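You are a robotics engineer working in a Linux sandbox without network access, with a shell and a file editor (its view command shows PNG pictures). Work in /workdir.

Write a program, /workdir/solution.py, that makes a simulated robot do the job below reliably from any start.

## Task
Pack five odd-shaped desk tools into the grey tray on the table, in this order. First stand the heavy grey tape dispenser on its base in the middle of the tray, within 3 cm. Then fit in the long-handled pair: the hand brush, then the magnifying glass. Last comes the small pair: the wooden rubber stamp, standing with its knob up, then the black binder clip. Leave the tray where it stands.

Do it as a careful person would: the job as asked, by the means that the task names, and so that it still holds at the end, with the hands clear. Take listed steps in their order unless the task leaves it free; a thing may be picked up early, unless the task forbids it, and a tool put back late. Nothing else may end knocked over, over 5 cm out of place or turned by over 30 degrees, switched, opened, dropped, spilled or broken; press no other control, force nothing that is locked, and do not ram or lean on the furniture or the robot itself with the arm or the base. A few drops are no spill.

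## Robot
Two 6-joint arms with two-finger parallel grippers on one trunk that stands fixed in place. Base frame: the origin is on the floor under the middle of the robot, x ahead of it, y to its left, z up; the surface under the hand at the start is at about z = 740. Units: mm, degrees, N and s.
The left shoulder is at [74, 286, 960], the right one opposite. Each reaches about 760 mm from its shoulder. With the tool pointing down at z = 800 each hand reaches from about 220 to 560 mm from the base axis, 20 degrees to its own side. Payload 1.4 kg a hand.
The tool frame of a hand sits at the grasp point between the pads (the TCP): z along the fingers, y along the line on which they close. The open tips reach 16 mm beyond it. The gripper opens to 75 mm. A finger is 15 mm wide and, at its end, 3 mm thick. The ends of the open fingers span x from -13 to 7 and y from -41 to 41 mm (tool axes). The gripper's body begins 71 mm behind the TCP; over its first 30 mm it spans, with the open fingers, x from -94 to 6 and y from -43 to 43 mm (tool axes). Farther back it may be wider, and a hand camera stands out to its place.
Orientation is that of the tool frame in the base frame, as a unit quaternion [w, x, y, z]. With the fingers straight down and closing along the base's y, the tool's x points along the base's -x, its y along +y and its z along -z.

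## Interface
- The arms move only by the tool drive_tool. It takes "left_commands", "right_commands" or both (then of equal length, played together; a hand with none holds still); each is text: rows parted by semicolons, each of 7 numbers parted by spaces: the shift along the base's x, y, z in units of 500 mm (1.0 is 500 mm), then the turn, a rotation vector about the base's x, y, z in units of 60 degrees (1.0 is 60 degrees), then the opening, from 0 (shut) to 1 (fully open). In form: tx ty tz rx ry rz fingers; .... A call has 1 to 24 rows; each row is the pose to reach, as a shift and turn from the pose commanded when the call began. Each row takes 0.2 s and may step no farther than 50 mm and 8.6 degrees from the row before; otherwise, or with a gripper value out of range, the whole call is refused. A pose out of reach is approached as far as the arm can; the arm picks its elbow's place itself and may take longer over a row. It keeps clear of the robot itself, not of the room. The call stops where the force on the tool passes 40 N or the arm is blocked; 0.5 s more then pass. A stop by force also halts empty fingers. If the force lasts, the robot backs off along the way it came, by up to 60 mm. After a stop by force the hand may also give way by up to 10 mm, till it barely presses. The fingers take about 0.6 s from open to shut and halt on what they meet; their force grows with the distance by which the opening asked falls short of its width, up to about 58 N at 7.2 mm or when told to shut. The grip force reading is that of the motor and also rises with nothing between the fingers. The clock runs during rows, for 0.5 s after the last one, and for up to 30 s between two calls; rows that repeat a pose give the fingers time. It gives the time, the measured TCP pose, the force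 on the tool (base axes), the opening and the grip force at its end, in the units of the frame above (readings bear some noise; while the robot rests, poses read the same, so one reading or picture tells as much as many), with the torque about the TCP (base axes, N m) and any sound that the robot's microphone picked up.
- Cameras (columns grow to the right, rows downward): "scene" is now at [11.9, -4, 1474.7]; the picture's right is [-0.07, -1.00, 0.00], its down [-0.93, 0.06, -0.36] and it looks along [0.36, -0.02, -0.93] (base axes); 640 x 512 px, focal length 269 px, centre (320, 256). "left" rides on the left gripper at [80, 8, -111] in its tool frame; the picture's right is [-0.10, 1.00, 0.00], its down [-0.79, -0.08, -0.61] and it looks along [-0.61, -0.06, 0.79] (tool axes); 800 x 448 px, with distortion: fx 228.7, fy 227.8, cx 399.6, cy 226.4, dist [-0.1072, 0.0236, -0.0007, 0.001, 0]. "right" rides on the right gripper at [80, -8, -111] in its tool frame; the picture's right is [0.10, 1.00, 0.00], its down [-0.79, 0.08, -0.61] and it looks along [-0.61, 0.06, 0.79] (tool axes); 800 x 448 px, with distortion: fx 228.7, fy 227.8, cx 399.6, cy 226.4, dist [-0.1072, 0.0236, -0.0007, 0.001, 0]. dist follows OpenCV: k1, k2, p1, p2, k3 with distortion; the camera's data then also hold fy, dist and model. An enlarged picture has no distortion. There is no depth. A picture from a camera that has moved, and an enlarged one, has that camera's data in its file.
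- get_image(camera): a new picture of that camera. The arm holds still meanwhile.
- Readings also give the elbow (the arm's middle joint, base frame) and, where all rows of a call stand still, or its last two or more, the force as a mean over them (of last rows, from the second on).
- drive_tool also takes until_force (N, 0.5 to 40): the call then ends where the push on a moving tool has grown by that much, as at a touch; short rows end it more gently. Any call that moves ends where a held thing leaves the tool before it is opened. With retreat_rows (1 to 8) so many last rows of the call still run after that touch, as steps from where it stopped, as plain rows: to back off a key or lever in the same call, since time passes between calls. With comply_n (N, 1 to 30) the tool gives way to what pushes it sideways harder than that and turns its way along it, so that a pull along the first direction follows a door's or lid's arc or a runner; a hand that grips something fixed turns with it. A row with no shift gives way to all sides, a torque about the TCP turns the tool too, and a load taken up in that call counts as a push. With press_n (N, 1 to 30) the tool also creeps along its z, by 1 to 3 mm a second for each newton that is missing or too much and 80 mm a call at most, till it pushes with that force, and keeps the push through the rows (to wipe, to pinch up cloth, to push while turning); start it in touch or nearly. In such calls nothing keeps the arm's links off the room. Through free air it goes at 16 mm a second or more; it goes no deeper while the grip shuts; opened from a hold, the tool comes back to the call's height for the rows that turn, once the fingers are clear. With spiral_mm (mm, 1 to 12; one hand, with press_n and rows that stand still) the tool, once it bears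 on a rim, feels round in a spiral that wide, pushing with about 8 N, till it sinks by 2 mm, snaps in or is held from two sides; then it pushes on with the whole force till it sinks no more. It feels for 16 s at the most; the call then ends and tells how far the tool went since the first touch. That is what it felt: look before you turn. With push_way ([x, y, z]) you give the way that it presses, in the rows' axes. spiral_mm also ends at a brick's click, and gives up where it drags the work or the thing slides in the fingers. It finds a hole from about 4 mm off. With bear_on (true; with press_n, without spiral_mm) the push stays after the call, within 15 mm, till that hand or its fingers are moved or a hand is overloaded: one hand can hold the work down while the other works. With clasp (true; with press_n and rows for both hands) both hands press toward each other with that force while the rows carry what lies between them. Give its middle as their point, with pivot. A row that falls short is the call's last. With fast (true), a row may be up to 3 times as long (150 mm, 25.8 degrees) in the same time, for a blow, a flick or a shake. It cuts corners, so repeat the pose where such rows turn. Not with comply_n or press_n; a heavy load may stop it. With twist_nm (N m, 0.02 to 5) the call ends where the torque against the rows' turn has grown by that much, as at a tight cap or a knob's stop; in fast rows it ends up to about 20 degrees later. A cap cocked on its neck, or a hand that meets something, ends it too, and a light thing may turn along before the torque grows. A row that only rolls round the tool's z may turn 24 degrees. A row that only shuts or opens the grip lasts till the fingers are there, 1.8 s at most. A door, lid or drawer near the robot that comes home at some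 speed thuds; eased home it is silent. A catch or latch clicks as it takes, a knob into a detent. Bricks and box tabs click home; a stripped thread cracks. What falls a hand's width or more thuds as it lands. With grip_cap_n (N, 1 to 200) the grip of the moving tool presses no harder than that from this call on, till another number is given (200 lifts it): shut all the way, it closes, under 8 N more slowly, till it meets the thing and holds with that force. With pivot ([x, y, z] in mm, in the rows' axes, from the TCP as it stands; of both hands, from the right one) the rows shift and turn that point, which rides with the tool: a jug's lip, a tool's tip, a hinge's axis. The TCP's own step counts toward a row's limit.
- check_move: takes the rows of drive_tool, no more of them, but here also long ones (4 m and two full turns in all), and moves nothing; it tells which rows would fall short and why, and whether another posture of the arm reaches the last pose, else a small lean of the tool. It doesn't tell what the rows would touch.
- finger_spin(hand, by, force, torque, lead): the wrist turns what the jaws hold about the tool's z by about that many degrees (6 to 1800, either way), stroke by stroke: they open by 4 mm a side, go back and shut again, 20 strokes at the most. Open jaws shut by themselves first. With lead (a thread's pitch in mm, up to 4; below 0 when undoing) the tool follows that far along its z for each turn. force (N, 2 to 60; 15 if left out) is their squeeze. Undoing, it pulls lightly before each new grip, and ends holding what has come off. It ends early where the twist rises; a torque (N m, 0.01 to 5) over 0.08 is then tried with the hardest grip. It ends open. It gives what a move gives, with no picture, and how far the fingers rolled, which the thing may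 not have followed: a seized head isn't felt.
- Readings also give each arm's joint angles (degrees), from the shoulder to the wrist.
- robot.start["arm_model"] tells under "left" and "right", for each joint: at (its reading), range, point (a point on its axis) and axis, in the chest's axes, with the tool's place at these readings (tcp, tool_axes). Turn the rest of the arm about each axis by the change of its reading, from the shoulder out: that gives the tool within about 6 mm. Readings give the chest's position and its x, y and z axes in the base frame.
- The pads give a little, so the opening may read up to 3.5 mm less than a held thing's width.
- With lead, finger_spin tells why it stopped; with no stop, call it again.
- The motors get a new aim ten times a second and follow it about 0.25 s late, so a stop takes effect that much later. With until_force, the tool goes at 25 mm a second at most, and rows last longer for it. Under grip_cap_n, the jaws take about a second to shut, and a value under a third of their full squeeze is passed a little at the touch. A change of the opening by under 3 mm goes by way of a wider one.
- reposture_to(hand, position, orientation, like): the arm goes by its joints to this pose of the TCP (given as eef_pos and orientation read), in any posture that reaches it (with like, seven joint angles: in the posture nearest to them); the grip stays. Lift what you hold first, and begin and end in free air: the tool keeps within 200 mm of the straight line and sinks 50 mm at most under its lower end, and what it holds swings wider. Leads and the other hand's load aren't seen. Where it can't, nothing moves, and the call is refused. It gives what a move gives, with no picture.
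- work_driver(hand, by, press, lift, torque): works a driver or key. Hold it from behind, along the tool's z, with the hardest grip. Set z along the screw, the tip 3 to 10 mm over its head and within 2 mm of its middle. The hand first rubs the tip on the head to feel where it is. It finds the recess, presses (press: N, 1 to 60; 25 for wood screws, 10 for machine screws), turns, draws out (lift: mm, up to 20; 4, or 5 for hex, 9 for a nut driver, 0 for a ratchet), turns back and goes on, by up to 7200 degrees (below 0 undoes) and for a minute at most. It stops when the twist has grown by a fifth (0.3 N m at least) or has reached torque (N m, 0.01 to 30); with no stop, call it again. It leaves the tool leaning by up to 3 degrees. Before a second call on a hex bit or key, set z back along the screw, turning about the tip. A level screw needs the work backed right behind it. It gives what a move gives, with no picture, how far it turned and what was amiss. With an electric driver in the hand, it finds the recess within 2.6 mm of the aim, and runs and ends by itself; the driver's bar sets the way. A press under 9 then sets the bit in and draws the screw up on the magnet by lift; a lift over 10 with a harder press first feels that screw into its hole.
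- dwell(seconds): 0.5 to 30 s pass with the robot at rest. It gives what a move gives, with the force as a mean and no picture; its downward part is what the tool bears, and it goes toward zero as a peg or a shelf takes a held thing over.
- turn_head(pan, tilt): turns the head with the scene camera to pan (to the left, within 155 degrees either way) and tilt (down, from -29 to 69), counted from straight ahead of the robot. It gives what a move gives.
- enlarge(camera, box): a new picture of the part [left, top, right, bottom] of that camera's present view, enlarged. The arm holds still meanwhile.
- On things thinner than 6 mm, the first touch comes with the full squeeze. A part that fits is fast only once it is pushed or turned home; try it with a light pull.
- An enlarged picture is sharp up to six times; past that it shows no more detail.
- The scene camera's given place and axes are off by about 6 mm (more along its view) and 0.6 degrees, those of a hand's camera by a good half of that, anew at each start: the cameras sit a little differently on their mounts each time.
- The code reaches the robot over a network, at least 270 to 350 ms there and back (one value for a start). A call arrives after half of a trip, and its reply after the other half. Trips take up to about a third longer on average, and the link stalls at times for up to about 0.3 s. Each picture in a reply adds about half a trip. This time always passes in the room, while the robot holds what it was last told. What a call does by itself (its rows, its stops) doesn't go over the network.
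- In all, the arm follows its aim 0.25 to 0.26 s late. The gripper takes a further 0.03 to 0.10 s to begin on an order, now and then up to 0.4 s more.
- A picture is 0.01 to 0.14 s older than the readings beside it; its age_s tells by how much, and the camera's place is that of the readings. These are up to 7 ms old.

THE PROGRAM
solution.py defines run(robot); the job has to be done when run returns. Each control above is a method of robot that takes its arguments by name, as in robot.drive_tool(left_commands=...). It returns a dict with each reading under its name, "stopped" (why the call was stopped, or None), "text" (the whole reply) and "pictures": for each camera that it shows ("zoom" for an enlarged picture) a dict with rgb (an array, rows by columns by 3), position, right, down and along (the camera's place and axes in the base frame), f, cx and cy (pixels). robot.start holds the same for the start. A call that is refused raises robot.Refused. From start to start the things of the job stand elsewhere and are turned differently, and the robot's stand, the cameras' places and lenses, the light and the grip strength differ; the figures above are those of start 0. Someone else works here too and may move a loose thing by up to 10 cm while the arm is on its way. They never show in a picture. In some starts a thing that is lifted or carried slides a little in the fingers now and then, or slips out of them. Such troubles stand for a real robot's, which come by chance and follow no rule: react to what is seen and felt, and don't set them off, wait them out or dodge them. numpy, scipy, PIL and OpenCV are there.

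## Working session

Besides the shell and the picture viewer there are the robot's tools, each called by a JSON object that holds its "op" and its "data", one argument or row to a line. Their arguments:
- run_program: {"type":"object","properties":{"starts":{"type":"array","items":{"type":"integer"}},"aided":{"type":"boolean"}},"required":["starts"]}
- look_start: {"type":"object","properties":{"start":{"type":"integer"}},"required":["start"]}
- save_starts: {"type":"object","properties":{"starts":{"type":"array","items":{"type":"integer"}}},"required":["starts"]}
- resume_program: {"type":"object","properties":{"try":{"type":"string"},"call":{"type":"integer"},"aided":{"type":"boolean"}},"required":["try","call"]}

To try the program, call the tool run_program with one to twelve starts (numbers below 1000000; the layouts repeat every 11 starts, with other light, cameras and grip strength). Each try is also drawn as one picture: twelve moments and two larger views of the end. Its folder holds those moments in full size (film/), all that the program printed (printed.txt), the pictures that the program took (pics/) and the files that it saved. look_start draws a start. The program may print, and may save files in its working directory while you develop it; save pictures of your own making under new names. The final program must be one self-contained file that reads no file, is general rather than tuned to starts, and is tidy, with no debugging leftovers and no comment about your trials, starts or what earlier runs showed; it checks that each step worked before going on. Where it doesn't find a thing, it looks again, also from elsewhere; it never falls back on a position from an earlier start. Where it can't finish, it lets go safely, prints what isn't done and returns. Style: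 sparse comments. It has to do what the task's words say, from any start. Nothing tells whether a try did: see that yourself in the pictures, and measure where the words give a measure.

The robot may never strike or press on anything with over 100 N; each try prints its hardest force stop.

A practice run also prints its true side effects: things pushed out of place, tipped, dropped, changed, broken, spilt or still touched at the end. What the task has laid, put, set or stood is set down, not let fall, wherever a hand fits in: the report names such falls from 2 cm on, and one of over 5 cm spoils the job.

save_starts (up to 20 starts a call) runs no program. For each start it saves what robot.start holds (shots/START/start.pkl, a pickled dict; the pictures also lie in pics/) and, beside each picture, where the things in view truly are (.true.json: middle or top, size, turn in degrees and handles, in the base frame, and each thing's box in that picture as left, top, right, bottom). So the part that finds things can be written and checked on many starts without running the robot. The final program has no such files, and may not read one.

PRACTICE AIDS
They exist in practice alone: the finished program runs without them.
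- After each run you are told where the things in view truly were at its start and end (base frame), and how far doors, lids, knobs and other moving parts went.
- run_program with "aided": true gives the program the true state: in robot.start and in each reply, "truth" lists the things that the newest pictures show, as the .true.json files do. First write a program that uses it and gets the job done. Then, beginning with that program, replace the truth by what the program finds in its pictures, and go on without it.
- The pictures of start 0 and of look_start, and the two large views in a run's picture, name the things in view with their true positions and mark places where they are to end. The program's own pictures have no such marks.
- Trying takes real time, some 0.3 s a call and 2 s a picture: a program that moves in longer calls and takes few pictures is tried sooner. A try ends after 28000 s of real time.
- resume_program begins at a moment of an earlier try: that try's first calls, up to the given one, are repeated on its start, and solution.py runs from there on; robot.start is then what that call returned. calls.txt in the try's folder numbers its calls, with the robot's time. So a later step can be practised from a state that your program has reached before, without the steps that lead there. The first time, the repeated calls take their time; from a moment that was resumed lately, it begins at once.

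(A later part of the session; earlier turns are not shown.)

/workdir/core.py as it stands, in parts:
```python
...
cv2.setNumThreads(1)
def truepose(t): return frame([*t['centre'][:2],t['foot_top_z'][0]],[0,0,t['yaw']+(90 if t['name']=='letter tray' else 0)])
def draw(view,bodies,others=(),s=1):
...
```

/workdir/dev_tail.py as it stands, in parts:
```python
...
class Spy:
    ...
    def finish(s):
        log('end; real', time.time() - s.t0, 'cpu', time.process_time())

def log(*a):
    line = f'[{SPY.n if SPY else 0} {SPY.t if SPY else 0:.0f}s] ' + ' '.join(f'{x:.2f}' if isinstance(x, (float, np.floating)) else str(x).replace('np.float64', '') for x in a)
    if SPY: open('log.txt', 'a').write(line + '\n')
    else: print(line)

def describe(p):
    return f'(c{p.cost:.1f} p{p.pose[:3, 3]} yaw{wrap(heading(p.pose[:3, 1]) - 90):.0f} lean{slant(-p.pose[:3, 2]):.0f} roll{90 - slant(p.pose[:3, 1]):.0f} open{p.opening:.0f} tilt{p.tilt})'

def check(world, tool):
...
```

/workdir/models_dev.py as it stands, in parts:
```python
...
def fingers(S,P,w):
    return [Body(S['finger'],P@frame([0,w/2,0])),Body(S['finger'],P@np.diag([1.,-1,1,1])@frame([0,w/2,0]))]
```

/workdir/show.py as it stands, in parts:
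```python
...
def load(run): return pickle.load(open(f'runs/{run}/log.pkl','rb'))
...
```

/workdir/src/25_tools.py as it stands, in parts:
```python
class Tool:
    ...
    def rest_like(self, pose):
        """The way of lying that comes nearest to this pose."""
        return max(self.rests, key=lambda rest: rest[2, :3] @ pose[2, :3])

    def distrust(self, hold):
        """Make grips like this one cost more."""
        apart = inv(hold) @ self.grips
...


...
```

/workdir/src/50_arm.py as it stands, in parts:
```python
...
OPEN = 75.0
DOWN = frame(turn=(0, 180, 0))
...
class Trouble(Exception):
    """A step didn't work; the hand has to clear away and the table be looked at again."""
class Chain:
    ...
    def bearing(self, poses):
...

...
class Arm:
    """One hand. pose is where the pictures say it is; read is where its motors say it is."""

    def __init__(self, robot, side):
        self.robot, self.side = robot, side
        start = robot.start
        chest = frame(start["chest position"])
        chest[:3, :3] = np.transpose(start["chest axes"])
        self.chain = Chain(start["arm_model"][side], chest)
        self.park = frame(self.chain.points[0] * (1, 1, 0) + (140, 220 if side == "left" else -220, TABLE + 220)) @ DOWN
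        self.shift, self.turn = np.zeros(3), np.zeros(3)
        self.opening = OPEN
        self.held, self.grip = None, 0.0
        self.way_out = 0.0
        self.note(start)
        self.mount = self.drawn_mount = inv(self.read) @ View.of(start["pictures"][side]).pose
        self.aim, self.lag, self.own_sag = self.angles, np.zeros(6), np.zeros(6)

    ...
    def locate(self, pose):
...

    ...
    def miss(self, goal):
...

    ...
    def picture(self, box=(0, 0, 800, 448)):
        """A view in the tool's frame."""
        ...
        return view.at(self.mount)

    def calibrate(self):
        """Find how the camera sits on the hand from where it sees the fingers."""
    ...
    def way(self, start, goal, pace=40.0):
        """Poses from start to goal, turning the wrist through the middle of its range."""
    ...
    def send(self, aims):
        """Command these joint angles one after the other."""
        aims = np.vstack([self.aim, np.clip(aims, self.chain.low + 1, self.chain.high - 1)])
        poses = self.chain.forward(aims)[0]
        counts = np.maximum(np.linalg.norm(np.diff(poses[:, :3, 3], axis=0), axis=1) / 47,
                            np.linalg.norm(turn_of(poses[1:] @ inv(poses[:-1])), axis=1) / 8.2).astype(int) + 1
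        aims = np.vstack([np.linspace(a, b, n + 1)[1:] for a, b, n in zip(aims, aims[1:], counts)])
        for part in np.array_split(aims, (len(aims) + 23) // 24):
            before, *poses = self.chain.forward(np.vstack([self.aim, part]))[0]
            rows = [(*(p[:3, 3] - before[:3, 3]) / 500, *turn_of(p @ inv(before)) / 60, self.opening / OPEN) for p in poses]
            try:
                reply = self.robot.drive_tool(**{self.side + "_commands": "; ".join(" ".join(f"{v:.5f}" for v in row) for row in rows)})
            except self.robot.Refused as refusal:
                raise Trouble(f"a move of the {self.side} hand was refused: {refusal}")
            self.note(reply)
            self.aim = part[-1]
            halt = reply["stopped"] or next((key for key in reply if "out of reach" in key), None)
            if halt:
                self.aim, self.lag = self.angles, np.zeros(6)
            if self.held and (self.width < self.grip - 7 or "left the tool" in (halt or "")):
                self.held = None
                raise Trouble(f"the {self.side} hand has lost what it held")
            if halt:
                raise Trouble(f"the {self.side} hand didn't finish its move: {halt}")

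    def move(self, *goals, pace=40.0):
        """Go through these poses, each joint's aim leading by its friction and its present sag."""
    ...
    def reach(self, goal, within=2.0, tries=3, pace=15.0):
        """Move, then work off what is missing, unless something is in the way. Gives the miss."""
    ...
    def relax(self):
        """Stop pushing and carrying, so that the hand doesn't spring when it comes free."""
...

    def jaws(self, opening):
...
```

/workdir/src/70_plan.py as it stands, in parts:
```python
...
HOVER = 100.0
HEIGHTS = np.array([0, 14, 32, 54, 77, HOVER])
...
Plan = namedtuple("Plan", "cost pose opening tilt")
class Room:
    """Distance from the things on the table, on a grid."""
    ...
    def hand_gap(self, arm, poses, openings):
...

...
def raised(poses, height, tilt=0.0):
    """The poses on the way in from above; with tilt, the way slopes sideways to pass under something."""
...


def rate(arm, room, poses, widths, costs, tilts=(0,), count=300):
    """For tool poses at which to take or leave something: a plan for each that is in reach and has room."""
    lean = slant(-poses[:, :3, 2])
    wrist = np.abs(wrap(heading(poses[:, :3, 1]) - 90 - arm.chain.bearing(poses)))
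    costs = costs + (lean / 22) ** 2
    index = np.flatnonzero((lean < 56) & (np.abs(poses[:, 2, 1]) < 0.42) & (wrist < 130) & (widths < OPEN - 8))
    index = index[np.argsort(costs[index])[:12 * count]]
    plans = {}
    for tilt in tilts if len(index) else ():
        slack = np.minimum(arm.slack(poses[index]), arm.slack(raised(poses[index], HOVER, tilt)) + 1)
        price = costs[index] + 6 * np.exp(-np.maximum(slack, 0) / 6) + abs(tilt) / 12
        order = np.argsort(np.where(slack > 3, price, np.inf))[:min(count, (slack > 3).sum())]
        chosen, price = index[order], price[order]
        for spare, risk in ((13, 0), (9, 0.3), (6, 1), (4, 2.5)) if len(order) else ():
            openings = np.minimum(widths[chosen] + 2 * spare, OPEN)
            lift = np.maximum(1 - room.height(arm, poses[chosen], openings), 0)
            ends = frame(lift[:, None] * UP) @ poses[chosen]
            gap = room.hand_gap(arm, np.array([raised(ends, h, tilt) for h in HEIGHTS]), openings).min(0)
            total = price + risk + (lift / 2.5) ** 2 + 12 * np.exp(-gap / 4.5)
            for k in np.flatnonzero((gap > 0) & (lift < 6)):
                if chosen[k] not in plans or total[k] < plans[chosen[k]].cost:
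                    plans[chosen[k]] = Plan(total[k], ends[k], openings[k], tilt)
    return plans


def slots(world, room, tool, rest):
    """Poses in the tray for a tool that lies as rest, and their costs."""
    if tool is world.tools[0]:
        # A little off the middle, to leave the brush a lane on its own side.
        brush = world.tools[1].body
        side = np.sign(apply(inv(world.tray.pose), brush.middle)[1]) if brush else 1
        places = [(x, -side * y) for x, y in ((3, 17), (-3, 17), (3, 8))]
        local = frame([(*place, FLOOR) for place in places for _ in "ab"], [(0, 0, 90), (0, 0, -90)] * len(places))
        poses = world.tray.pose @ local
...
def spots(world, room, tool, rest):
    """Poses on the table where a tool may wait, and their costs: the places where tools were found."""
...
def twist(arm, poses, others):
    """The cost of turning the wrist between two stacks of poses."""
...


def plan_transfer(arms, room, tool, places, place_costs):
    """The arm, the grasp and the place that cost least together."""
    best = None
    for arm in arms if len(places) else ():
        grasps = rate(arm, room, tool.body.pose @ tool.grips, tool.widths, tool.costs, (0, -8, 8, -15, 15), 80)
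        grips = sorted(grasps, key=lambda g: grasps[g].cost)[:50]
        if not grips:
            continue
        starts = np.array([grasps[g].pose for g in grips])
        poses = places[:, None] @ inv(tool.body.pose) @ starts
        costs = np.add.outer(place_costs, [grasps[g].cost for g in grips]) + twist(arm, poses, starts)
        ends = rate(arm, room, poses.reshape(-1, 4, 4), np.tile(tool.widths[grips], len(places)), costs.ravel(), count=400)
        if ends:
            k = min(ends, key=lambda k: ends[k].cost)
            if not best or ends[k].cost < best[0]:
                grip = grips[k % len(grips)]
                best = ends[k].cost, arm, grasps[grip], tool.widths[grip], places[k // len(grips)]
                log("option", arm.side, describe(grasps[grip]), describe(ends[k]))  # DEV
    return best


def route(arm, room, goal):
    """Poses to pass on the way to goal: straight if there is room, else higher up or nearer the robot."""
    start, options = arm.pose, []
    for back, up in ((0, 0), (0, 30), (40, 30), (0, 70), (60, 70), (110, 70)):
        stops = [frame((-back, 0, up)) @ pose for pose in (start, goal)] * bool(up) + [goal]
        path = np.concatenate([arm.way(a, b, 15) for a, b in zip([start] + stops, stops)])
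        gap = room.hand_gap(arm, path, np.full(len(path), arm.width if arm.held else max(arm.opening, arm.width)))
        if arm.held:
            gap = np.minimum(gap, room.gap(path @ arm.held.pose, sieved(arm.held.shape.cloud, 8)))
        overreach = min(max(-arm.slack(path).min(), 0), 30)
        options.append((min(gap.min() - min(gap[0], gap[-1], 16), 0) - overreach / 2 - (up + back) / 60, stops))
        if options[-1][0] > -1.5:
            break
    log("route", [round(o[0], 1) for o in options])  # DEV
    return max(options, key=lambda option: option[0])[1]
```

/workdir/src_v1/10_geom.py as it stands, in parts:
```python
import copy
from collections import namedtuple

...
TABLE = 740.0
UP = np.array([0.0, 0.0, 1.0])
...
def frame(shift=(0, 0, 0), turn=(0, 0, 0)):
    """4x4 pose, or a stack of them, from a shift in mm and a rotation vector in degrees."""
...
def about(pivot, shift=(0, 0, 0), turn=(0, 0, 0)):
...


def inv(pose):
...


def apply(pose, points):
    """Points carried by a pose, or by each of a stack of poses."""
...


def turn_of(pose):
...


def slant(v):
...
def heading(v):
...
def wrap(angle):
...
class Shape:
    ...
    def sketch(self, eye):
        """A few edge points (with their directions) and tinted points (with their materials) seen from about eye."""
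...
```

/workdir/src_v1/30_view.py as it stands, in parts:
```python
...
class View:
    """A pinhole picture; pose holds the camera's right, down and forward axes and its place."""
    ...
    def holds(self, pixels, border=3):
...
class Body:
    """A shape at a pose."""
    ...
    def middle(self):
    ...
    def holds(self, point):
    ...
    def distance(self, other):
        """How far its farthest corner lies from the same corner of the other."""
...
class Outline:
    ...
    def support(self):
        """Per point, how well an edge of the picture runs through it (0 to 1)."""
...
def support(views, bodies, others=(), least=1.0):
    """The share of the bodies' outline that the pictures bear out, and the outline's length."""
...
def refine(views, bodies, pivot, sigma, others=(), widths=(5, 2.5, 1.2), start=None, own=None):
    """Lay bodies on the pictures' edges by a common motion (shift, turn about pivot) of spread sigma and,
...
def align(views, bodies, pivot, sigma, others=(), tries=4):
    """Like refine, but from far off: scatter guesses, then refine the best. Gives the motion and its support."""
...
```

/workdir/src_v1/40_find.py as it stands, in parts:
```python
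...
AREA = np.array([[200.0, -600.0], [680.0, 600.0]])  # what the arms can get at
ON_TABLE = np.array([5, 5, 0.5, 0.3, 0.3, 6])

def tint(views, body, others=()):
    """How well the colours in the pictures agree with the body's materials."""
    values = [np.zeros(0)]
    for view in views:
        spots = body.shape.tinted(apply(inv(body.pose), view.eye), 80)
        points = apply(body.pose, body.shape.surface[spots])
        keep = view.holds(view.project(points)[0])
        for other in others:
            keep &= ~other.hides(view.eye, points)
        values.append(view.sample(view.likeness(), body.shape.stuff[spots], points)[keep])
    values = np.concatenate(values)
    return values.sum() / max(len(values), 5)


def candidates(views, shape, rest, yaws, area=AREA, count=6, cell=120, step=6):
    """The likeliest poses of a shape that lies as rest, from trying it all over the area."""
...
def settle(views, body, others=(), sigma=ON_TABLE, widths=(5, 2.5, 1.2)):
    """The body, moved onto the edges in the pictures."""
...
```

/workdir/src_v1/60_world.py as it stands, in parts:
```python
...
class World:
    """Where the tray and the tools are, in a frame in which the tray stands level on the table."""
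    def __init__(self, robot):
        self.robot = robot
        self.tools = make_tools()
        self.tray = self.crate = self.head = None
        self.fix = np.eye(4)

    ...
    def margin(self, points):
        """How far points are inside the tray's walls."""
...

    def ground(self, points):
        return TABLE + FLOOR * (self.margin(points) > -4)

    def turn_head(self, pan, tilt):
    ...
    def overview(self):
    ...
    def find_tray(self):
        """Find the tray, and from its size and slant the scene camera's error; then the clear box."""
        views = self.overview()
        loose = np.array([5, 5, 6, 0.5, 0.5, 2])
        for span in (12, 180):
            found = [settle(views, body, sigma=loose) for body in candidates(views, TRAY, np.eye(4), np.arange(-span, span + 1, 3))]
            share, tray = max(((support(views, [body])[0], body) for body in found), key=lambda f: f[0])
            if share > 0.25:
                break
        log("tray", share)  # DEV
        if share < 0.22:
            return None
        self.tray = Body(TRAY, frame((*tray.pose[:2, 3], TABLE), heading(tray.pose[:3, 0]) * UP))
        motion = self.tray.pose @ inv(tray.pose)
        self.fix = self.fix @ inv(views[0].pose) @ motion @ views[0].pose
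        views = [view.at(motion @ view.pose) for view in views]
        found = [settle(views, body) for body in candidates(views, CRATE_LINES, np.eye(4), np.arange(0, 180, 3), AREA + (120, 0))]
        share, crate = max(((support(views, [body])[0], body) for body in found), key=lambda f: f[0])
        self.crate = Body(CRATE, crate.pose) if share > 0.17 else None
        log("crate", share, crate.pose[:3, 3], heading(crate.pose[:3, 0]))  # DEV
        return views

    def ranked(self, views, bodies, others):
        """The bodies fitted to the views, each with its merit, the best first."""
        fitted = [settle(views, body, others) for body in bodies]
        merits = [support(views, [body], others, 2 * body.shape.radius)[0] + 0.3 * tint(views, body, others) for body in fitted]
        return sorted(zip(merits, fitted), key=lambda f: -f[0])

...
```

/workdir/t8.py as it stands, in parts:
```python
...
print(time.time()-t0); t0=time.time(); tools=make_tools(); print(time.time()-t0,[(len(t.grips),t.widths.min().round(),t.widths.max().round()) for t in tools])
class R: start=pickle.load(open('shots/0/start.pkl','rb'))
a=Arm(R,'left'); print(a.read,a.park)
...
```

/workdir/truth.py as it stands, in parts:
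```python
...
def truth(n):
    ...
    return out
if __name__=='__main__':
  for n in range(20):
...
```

```bash
cd /workdir && python - <<'E'
p='src/50_arm.py'; s=open(p).read()
s=s.replace("""            if self.held and (self.width < self.grip - 7 or "left the tool" in (halt or "")):
                self.held = None
                raise Trouble(f"the {self.side} hand has lost what it held")
            if halt:
                raise Trouble(f"the {self.side} hand didn't finish its move: {halt}")
""","""            if self.held and self.width < 4:
                self.held = None
                raise Trouble(f"the {self.side} hand has lost what it held")
            if halt:
                raise Trouble(f"the {self.side} hand didn't finish its move ({halt})")
""")
s=s.replace("""        self.held, self.grip = None, 0.0
        self.way_out = 0.0
""","""        self.held = None  # a body in the tool's frame
        self.way_out = 0.0  # the slope of the way it came in by
""")
open(p,'w').write(s)

p='src/70_plan.py'; s=open(p).read()
a=s.index('def rate('); b=s.index('def slots(')
s=s[:a]+'''def rate(arm, room, poses, widths, costs, tilts=(0,), leeway=0.0, batch=150):
    """For tool poses at which to take or leave something: plans for those in reach that have room.
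    The cheapest are tried first, till the rest can't come within leeway of the best."""
    lean = slant(-poses[:, :3, 2])
    wrist = np.abs(wrap(heading(poses[:, :3, 1]) - 90 - arm.chain.bearing(poses)))
    costs = costs + (lean / 22) ** 2
    index = np.flatnonzero((lean < 56) & (np.abs(poses[:, 2, 1]) < 0.42) & (wrist < 130) & (widths < OPEN - 8))
    index = index[np.argsort(costs[index])]
    plans, best, checked = {}, np.inf, 0
    for first in range(0, len(index), batch):
        part = index[first:first + batch]
        if costs[part[0]] > best + leeway or checked > (900 if plans else 3000):
            break
        slack = arm.slack(poses[part])
        part, slack = part[slack > 3], slack[slack > 3]
        checked += len(part)
        for tilt in tilts if len(part) else ():
            least = np.minimum(slack, arm.slack(raised(poses[part], HOVER, tilt)) + 1)
            price = costs[part] + abs(tilt) / 12 + np.where(least > 3, 6 * np.exp(-np.abs(least) / 6), np.inf)
            for spare, risk in ((13, 0), (9, 0.3), (6, 1), (4, 2.5)):
                keep = price + risk < np.minimum([plans[k].cost if k in plans else np.inf for k in part], best + leeway)
                if not keep.any():
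                    break
                chosen = part[keep]
                openings = np.minimum(widths[chosen] + 2 * spare, OPEN)
                lift = np.maximum(1 - room.height(arm, poses[chosen], openings), 0)
                ends = frame(lift[:, None] * UP) @ poses[chosen]
                gap = room.hand_gap(arm, np.array([raised(ends, h, tilt) for h in HEIGHTS]), openings).min(0)
                total = price[keep] + risk + (lift / 2.5) ** 2 + 12 * np.exp(-gap / 4.5)
                for k in np.flatnonzero((gap > 0) & (lift < 6)):
                    if chosen[k] not in plans or total[k] < plans[chosen[k]].cost:
                        plans[chosen[k]] = Plan(total[k], ends[k], openings[k], tilt)
                        best = min(best, total[k])
    return dict(sorted(plans.items(), key=lambda item: item[1].cost))


'''+s[b:]
a=s.index('def plan_transfer('); b=s.index('def route(')
s=s[:a]+'''def plan_transfer(arms, room, tool, places, place_costs):
    """The arm, the grasp, its width and the index of the place that cost least together."""
    options = []
    for arm in arms if len(places) else ():
        grasps = rate(arm, room, tool.body.pose @ tool.grips, tool.widths, tool.costs, (0, -8, 8, -15, 15), 6)
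        grips = list(grasps)[:50]
        if grips:
            starts = np.array([grasps[g].pose for g in grips])
            poses = places[:, None] @ inv(tool.body.pose) @ starts
            costs = np.add.outer(place_costs, [grasps[g].cost for g in grips]) + twist(arm, poses, starts)
            ends = rate(arm, room, poses.reshape(-1, 4, 4), np.tile(tool.widths[grips], len(places)), costs.ravel())
            for k in list(ends)[:1]:
                place, grip = divmod(k, len(grips))
                options.append((ends[k].cost, arm, grasps[grips[grip]], tool.widths[grips[grip]], place))
                log("option", arm.side, describe(grasps[grips[grip]]), describe(ends[k]))  # DEV
    return min(options, key=lambda option: option[0])[1:] if options else None


'''+s[b:]
open(p,'w').write(s)

p='src/60_world.py'; s=open(p).read()
s=s.replace("""        self.tray = self.crate = self.head = None
""","""        self.tray = self.tray_share = self.crate = self.head = None
""")
s=s.replace("""        self.tray = Body(TRAY, frame((*tray.pose[:2, 3], TABLE), heading(tray.pose[:3, 0]) * UP))
""","""        self.tray, self.tray_share = Body(TRAY, frame((*tray.pose[:2, 3], TABLE), heading(tray.pose[:3, 0]) * UP)), share
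""")
a=s.index('    def ranked(')
s=s[:a]+'''    def follow_tray(self, views):
        """If the tray no longer shows where it stood, find it again; what lies in it has gone with it."""
        others = self.bodies()[1:]
        share = support(views, [self.tray], others)[0]
        log("tray", share)  # DEV
        if share > 0.8 * self.tray_share:
            return
        yaws = heading(self.tray.pose[:3, 0]) + np.arange(-30, 31, 3)
        found = [self.tray] + candidates(views, TRAY, np.eye(4), yaws, around(self.tray))
        found = [settle(views, body, others, ON_TABLE * (1, 1, 0, 0, 0, 0.5)) for body in found]
        best, tray = max(((support(views, [body], others)[0], body) for body in found), key=lambda f: f[0])
        log("tray again", best, tray.distance(self.tray))  # DEV
        if best > max(1.15 * share, 0.22):
            for tool in self.tools:
                if tool.body and tool.set_down and self.contains(tool.body):
                    tool.body = tool.set_down = tool.body.moved(tray.pose @ inv(self.tray.pose))
            self.tray = tray
        self.tray_share = max(best, share)

    def ranked(self, tool, views, bodies, others):
        """The bodies fitted to the views, each with its merit, the best first."""
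        found = []
        for body in bodies:
            body = settle(views, body, others)
            merit = support(views, [body], others, 2 * body.shape.radius)[0] + 0.3 * tint(views, body, others)
            merit += 0.12 * self.contains(body) * bool(tool.set_down)
            merit -= 0.12 * sum(body.distance(mirage) < 20 for mirage in tool.mirages)
            found.append((merit, body))
        return sorted(found, key=lambda f: -f[0])

    def search(self, tool, views, rests, area):
        found = [body for rest in rests for body in candidates(views, tool.shape, rest, tool.yaws, area, 8)]
        found = [body.moved(frame((self.ground(body.middle) - TABLE) * UP)) for body in found]
        solid = self.bodies(tool)[1:]
        return [body for body in found if not any(other.holds(body.middle) for other in solid)]

    def unmoved(self, tool, views):
        """Whether the views still show a tool where it was, or can't show that place at all."""
        others = self.bodies(tool)
        body = settle(views, tool.body, others, widths=(2.5, 1.2))
        share, length = support(views, [body], others)
        colour, hidden = tint(views, body, others), length < 0.45 * support(views, [body])[1]
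        log("unmoved", tool.name, share, colour, hidden, body.distance(tool.body), check(self, tool))  # DEV
        if hidden:
            return bool(tool.set_down)
        if share + 0.3 * colour < tool.sure * (0.55 if tool.set_down else 0.8) or body.distance(tool.body) > 6:
            return False
        tool.body = body
        return True

    def find(self, tool, views, hand=()):
        """Look for a tool near where it was, then everywhere, then lying in other ways. Tells whether it is sure."""
        others = self.bodies(tool) + list(hand)
        best = (tool.sure, tool.set_down) if tool.set_down else (0.75 * tool.sure, None)
        stages = [(tool.rests[:1], AREA), (tool.rests[1:], AREA)]
        if tool.body:
            stages.insert(0, (tool.rests, around(tool.body)))
        for rests, area in stages:
            found = self.ranked(tool, views, self.search(tool, views, rests, area), others)
            rivals = [body for merit, body in found if merit > max(found[0][0] - 0.12, 0.45 * tool.sure)]
            if hand:
                best = max([best] + found[:1], key=lambda f: f[0])
            for _ in range(0 if hand else 3):
                if rivals:
                    here = [body for body in rivals if np.linalg.norm(body.middle - rivals[0].middle) < 60]
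                    rivals = [body for body in rivals if body not in here]
                    zoom = self.picture(np.vstack([apply(body.pose, body.shape.corners) for body in here]))
                    best = max(best, self.ranked(tool, [zoom], here, others)[0], key=lambda f: f[0])
            if best[0] > tool.sure:
                break
        tool.body = best[1]
        log("find", tool.name, best[0], check(self, tool))  # DEV
        return best[0] > tool.sure

    def survey(self, views=None):
        """Bring the places of all tools up to date. Gives those that it isn't sure of."""
        if not views:
            views = self.overview()
            self.follow_tray(views)
        moved = [tool for tool in self.tools if not (tool.body and self.unmoved(tool, views))]
        return [tool for tool in moved if not self.find(tool, views)]

    def feel(self, arm, view, tool):
        """Find how a held tool sits in the fingers."""
        others = arm.parts(np.eye(4)) + [body.moved(inv(arm.pose)) for body in self.bodies()]
        pivot, best = np.zeros(3), (0.24, arm.held)
        for wide in (1, 3):
            state, share = align([view], [arm.held], pivot, tool.play * wide, others)
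            held = arm.held.moved(about(pivot, state[:3], state[3:]))
            log("held", wide, state, share)  # DEV
            if support([view], [held], others)[1] > tool.shape.radius * 2:
                best = max(best, (share - 0.02 * (wide - 1), held), key=lambda f: f[0])
            if best[0] > 0.36:
                break
        arm.held = best[1]

    def observe(self, arm, rough, target=None):
        """Take a picture from the hand; from it, correct the hand's pose and the places of things near it.
        The target is the tool that it holds or goes for. Gives the view and the parts of the hand."""
        view = arm.picture()
        if arm.held:
            self.feel(arm, view, target)
        pose = arm.pose
        view, pivot = view.at(pose @ view.pose), pose[:3, 3]
        parts = arm.parts(pose) + ([arm.held.moved(pose)] if arm.held else [])
        tools = [tool for tool in self.tools if tool.body]
        sigma = np.array([7, 7, 5, 1.8, 1.8, 1.8]) * rough
        state, share = align([view], self.bodies(), pivot, sigma, parts)
        own = [np.zeros(6)] + [np.array([1, 1, 0.1, 0.1, 0.1, 1]) * (3 if tool is target else 1.5) for tool in tools]
        state, bodies = refine([view], self.bodies(), pivot, sigma, parts, (2.5, 1.6, 1.2), state, own)
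        motion = inv(about(pivot, state[:3], state[3:]))
        view, parts = view.at(motion @ view.pose), [part.moved(motion) for part in parts]
        share = support([view], bodies, parts)[0]
        marks = [support([view], [body], parts + [b for b in bodies if b is not body]) for body in bodies[1:]]
        log("observe", arm.side, state, share, *(f"{t.name[:2]}:{m[0]:.2f}/{m[1]:.0f}" for t, m in zip(tools, marks) if m[1]))  # DEV
        sketch(view, bodies + parts)  # DEV
        if target in tools and marks[tools.index(target)][0] < 0.22:
            target.mirages.append(target.body)
            raise Trouble(f"the {target.name} isn't where it was")
        if share < 0.2:
            raise Trouble(f"the {arm.side} hand's camera doesn't show what was expected")
        arm.locate(motion @ pose)
        for tool, body, (share, length) in zip(tools, bodies[1:], marks):
            if share > 0.22 and length > tool.shape.radius * 3:
                tool.body = body
        return view, parts
'''
s=s.replace("""    def ground(self, points):""","""    def contains(self, body):
        return self.margin(apply(body.pose, body.shape.cloud[::20])).min() > -6

    def ground(self, points):""")
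open(p,'w').write(s)

p='src/40_find.py'; s=open(p).read()
s=s.replace('''def tint(views''','''def around(body):
    return body.middle[:2] + np.array([[-120], [120]])


def tint(views''')
open(p,'w').write(s)
E
cat > src/80_job.py <<'E'


# ---------------------------------------------------------------- the job

class Job:
    def __init__(self, robot):
        self.world = World(robot)
        self.arms = [Arm(robot, side) for side in ("left", "right")]

    def prepare(self):
        world = self.world
        self.clear_away()
        for pan, tilt in ((0, 60), (8, 52), (-8, 66)):
            world.turn_head(pan, tilt)
            views = world.find_tray()
            if views:
                break
        else:
            return False
        world.survey(views)
        for arm in self.arms:
            arm.calibrate()
            with suppress(Trouble):
                world.observe(arm, 1.6)
        return True

    def look_around(self, tool):
        """Look for a tool with the hands' cameras, from beside the tray and from over it."""
        for out, arm in itertools.product((340, 60), self.arms):
            goal = frame((330, np.sign(arm.park[1, 3]) * out, TABLE + 190)) @ DOWN
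            before = tool.body
            with suppress(Trouble):
                arm.move(*route(arm, Room(self.world), goal))
                view, parts = self.world.observe(arm, 1.3)
                if self.world.find(tool, [view], parts):
                    break
            tool.body = before or tool.body
            self.clear_away()
        self.clear_away()

    def in_place(self, tool):
        """Whether it lies in the tray as the job asks."""
        if not (tool.body and self.world.contains(tool.body)):
            return False
        pose = inv(self.world.tray.pose) @ tool.body.pose
        if tool is self.world.tools[0] and np.linalg.norm(pose[:2, 3]) > 26:
            return False
        return slant(pose[:3, 2]) < 10 or not tool.upright

    def packed(self, tool):
        return bool(tool.set_down) and self.in_place(tool)

    def pick(self, arm, tool, grasp, width):
        hold = inv(tool.body.pose) @ grasp.pose
        arm.opening, arm.way_out = grasp.opening, grasp.tilt

        def above(height):
            return raised(tool.body.pose @ hold, height, grasp.tilt)

        arm.move(*route(arm, Room(self.world), above(HOVER)))
        self.world.observe(arm, 1.0, tool)
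        clear = max(apply(tool.body.pose, tool.points)[:, 2].max() - grasp.pose[2, 3] + 28, 34)
        arm.reach(above(clear), 3, pace=25)
        arm.own_sag = arm.sag
        self.world.observe(arm, 0.4, tool)
        tool.distrust(hold)
        tool.mirages = []
        if tool.home is None and self.world.margin(tool.body.middle) < 0:
            tool.home = tool.body.middle
        for height, within in [(clear, 3)] + [(30, 3)] * bool(clear > 42) + [(12, 2), (0, 1.5)]:
            if arm.reach(above(height), within, 3 if height else 2, pace=10) > 8:
                raise Trouble(f"the fingers don't get down round the {tool.name}")
        log("at grasp", (inv(above(0)) @ arm.pose)[:3, 3], turn_of(inv(above(0)) @ arm.pose))  # DEV
        held, lift = tool.body.moved(inv(arm.pose)), [above(30), above(HOVER)]
        arm.relax()
        arm.jaws(0)
        log("grip", arm.width, width)  # DEV
        if not width - 8 < arm.width < width + 8:
            arm.jaws(grasp.opening)
            raise Trouble(f"the fingers didn't close on the {tool.name} as they should")
        arm.held = held.moved(frame((0, -apply(held.pose, hold[:3, 3])[1], 0)))
        tool.body = tool.set_down = None
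        with suppress(Trouble):
            arm.move(*lift, pace=15)
            arm.reach(lift[-1], 8)
        arm.way_out = 0

    def touch_down(self, arm, goal, start, step):
        """Come down toward goal and past it till something bears the hand."""
        for height in np.arange(start - step, -18, -step):
            aim = frame(height * UP) @ goal
            arm.move(aim, pace=10)
            if arm.pose[2, 3] - aim[2, 3] > 3 + step / 2:
                break

    def place(self, arm, tool, slot, opening, fall):
        """Set the held tool down at slot; it is let go no higher than fall over it."""
        def above(height):
            return frame(height * UP) @ slot @ inv(arm.held.pose)

        for height, within in ((84, 3), (52, 3), (28, 2.5), (14, 2)):
            if arm.reach(above(height), within) > 10:
                raise Trouble(f"something is in the way of the {tool.name}")
            if height == 28:
                self.world.observe(arm, 0.4, tool)
        self.touch_down(arm, above(0), 13, 4)
        height = arm.pose[2, 3] - above(0)[2, 3]
        log("down", height, (inv(above(0)) @ arm.pose)[:3, 3])  # DEV
        if height > fall:
            raise Trouble(f"the {tool.name} doesn't get all the way down")
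        arm.relax()
        shift = arm.pose[:2, 3] - above(0)[:2, 3]
        arm.held = None
        tool.body = Body(tool.shape, frame((*shift, 0)) @ slot)
        tool.set_down = tool.body if self.world.contains(tool.body) else None
        before = arm.pose  # DEV
        arm.jaws(max(opening, arm.width + 8))
        log("sprang", arm.pose[:3, 3] - before[:3, 3], check(self.world, tool))  # DEV
        top = raised(arm.pose, HOVER)
        arm.move(raised(arm.pose, 25), pace=10)
        arm.move(top)
        self.world.observe(arm, 0.7)
        log("left", check(self.world, tool))  # DEV

    def deliver(self, arm, room, tool, places, costs, chosen):
        """Carry the held tool to the chosen place, or to another if that turns out not to do."""
        failures = 0
        for _ in range(10):
            try:
                arm.jaws(0)
                self.rise(arm)
                hover = raised(places[chosen] @ inv(arm.held.pose), HOVER)
                arm.move(*route(arm, room, hover), pace=25)
                arm.reach(hover, 8, 2)
                self.world.observe(arm, 1.0, tool)
                favour = 2.0 * (np.arange(len(costs)) == chosen)
                ends = rate(arm, room, places @ inv(arm.held.pose), np.full(len(costs), arm.width), costs - favour)
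                if not ends:
                    return
                moved = Body(tool.shape, places[chosen])
                chosen = next(iter(ends))
                log("end", chosen, describe(ends[chosen]), (inv(self.world.tray.pose) @ places[chosen])[:3, 3], heading(places[chosen][:3, 0]))  # DEV
                if moved.distance(Body(tool.shape, places[chosen])) < 25:
                    return self.place(arm, tool, places[chosen], ends[chosen].opening, 9 + 3 * failures)
            except Trouble as trouble:
                if not arm.held:
                    raise
                print(trouble)
                log("trouble", trouble)  # DEV
                failures += 1
                costs = costs + 3 * failures * (np.linalg.norm(places[:, :2, 3] - places[chosen][:2, 3], axis=1) < 30)

    def transfer(self, tool):
        world, room = self.world, Room(self.world, tool)
        rest = tool.rests[0] if tool.upright else tool.rest_like(tool.body.pose)
        (inside, costs), (outside, outside_costs) = slots(world, room, tool, rest), spots(world, room, tool, rest)
        plan, first = plan_transfer(self.arms, room, tool, inside, costs), 0
        if not plan and self.in_place(tool):
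            tool.set_down = tool.body
            return
        if not plan:
            plan, first = plan_transfer(self.arms, room, tool, outside, outside_costs), len(inside)
        if not plan:
            raise Trouble(f"there is no way to take the {tool.name} and fit it in")
        arm, grasp, width, chosen = plan
        log("plan", tool.name, arm.side, describe(grasp), "table" * bool(first))  # DEV
        self.pick(arm, tool, grasp, width)
        if not arm.held:
            raise Trouble(f"the {tool.name} has slipped out")
        self.deliver(arm, room, tool, np.concatenate([inside, outside]), np.r_[costs, outside_costs + 25], first + chosen)

    def rise(self, arm):
        """Take the hand, and what it holds, up over the things on the table."""
        points = [apply(arm.pose, [(0, 0, 16)])] + ([apply(arm.pose @ arm.held.pose, arm.held.shape.corners)] if arm.held else [])
        height = TABLE + HOVER - np.vstack(points)[:, 2].min()
        if height > 12:
            path = [raised(arm.pose, h, arm.way_out) for h in (min(30, height), height)]
            arm.move(*path, pace=15)
            arm.reach(path[-1], 10, 2)
        arm.way_out = 0

    def clear_away(self):
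        """Set down what a hand still holds, and take both hands out of the way."""
        for arm, _ in itertools.product(self.arms, range(4)):
            with suppress(Trouble):
                if arm.held:
                    height = apply(arm.pose @ arm.held.pose, arm.held.shape.corners)[:, 2].min() - TABLE
                    with suppress(Trouble):
                        self.touch_down(arm, raised(arm.pose, -height), height, 8)
                    arm.held = None
                if arm.miss(arm.park) > 30:
                    if self.world.tray:
                        arm.relax()
                        if arm.opening == 0:
                            arm.jaws(arm.width + 16)
                        self.rise(arm)
                    arm.move(*(route(arm, Room(self.world), arm.park) if self.world.tray else [arm.park]))

    def run(self):
        if not self.prepare():
            print("Not done: the tray wasn't found, so nothing is packed.")
            return
        tools, tries = self.world.tools, Counter()
        while tool := next((tool for tool in tools if not self.packed(tool) and tries[tool] < 7), None):
            tries[tool] += 1
            try:
                if not tool.body:
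                    tries[tool] += 2
                    self.look_around(tool)
                if not tool.body:
                    raise Trouble(f"the {tool.name} wasn't found")
                self.transfer(tool)
            except Trouble as trouble:
                print(trouble)
                log("trouble", trouble)  # DEV
            self.clear_away()
            for tool in self.world.survey():
                if tool.set_down and tool.upright:
                    self.look_around(tool)
        left = [tool.name for tool in tools if not self.packed(tool)]
        print("Not done: " + ", ".join(left) if left else "All five tools are packed.")


def run(robot):
    robot = Spy(robot)  # DEV
    Job(robot).run()
    robot.finish()  # DEV
E
sed -i 's/^import copy$/import copy\nimport itertools/; s/^from collections import namedtuple$/from collections import Counter, namedtuple\nfrom contextlib import suppress/' src/10_geom.py
cat > t10.py <<'E'
from core import *
from truth import truth
class R: start=pickle.load(open('shots/0/start.pkl','rb'))
arms=[Arm(R,s) for s in ('left','right')]
def world(n):
    tr=truth(n); w=World(R); w.tray=Body(TRAY,truepose(tr['letter tray'])); w.head=View.of(R.start['pictures']['scene'])
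    c=np.array(tr['letter tray']['centre']); w.crate=Body(CRATE,frame((c[0]+274,c[1]-315,740),(0,0,90)))
    for t in w.tools: t.body=Body(t.shape,truepose(tr[t.name])); t.home=t.body.middle
    return w
if __name__=='__main__':
  for n in map(int,sys.argv[1:]):
    w=world(n); print('--',n); said=[]
    log.__globals__['log']=lambda *a: said.append(a)
    for t in w.tools:
        said.clear(); t0=time.time(); room=Room(w,t); S=slots(w,room,t,t.rests[0]); t2=time.time(); plan=plan_transfer(arms,room,t,*S); t3=time.time()
        if not plan: print(t.name,'NO PLAN',len(S[0])); continue
        arm,grasp,width,k=plan; slot=S[0][k]; o=[a for a in said if a[1]==arm.side][0]
        short=lambda d:d[:d.index(' p[')]+d[d.index(']')+1:].replace(' roll0','').replace(' roll-0','').replace(' tilt0','')
        print(f'{t.name[:2]} {arm.side[0]} {t2-t0:.0f}+{t3-t2:.0f}s w{width:.0f} z{grasp.pose[2,3]-740:.0f}',short(o[2]),short(o[3]),(inv(w.tray.pose)@slot)[:2,3],round(heading(slot[:3,0])),f'{S[1][k]:.1f}')
        t.body=Body(t.shape,slot)
E
export OMP_NUM_THREADS=1 OPENBLAS_NUM_THREADS=1; (python t10.py 0 1 2 3 4 5 > /tmp/a.txt 2>&1 & python t10.py 6 7 8 9 10 > /tmp/b.txt 2>&1; wait); cat /tmp/a.txt /tmp/b.txt
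```

```text
-- 0
Traceback (most recent call last):
  File "/workdir/t10.py", line 15, in <module>
    said.clear(); t0=time.time(); room=Room(w,t); S=slots(w,room,t,t.rests[0]); t2=time.time(); plan=plan_transfer(arms,room,t,*S); t3=time.time()
                                                                                                     ~~~~~~~~~~~~~^^^^^^^^^^^^^^^^
  File "all", line 1256, in plan_transfer
  File "all", line 1192, in rate
  File "all", line 1149, in hand_gap
  File "all", line 762, in wrist
  File "all", line 27, in frame
  File "scipy/spatial/transform/_rotation.pyx", line 1280, in scipy.spatial.transform._rotation.Rotation.from_rotvec
ValueError: Expected `rot_vec` to have shape (3,) or (N, 3), got (6, 46, 3)
-- 6
Traceback (most recent call last):
  File "/workdir/t10.py", line 15, in <module>
    said.clear(); t0=time.time(); room=Room(w,t); S=slots(w,room,t,t.rests[0]); t2=time.time(); plan=plan_transfer(arms,room,t,*S); t3=time.time()
                                                                                                     ~~~~~~~~~~~~~^^^^^^^^^^^^^^^^
  File "all", line 1256, in plan_transfer
  File "all", line 1192, in rate
  File "all", line 1149, in hand_gap
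  File "all", line 762, in wrist
  File "all", line 27, in frame
  File "scipy/spatial/transform/_rotation.pyx", line 1280, in scipy.spatial.transform._rotation.Rotation.from_rotvec
ValueError: Expected `rot_vec` to have shape (3,) or (N, 3), got (6, 60, 3)
```

```bash
cd /workdir; ls; wc -l src/*.py
```

```text
ba.py
baf.py
baf2.py
build.py
core.py
dev_base.py
dev_tail.py
f1.py
f2.py
f3.py
geom_old.py
kin.py
models_dev.py
mount.pkl
par.json
pics
runs
shots
show.py
solution.py
src
src_v1
st.pkl
start0
t1.py
t10.py
t2.py
t3.py
t4.py
t5.py
t6.py
t7.py
t8.py
t9.py
truth.py
v
view_old.py
  210 src/10_geom.py
  104 src/20_shapes.py
   69 src/25_tools.py
  259 src/30_view.py
   59 src/40_find.py
  203 src/50_arm.py
  197 src/60_world.py
  183 src/70_plan.py
  227 src/80_job.py
 1511 total
```

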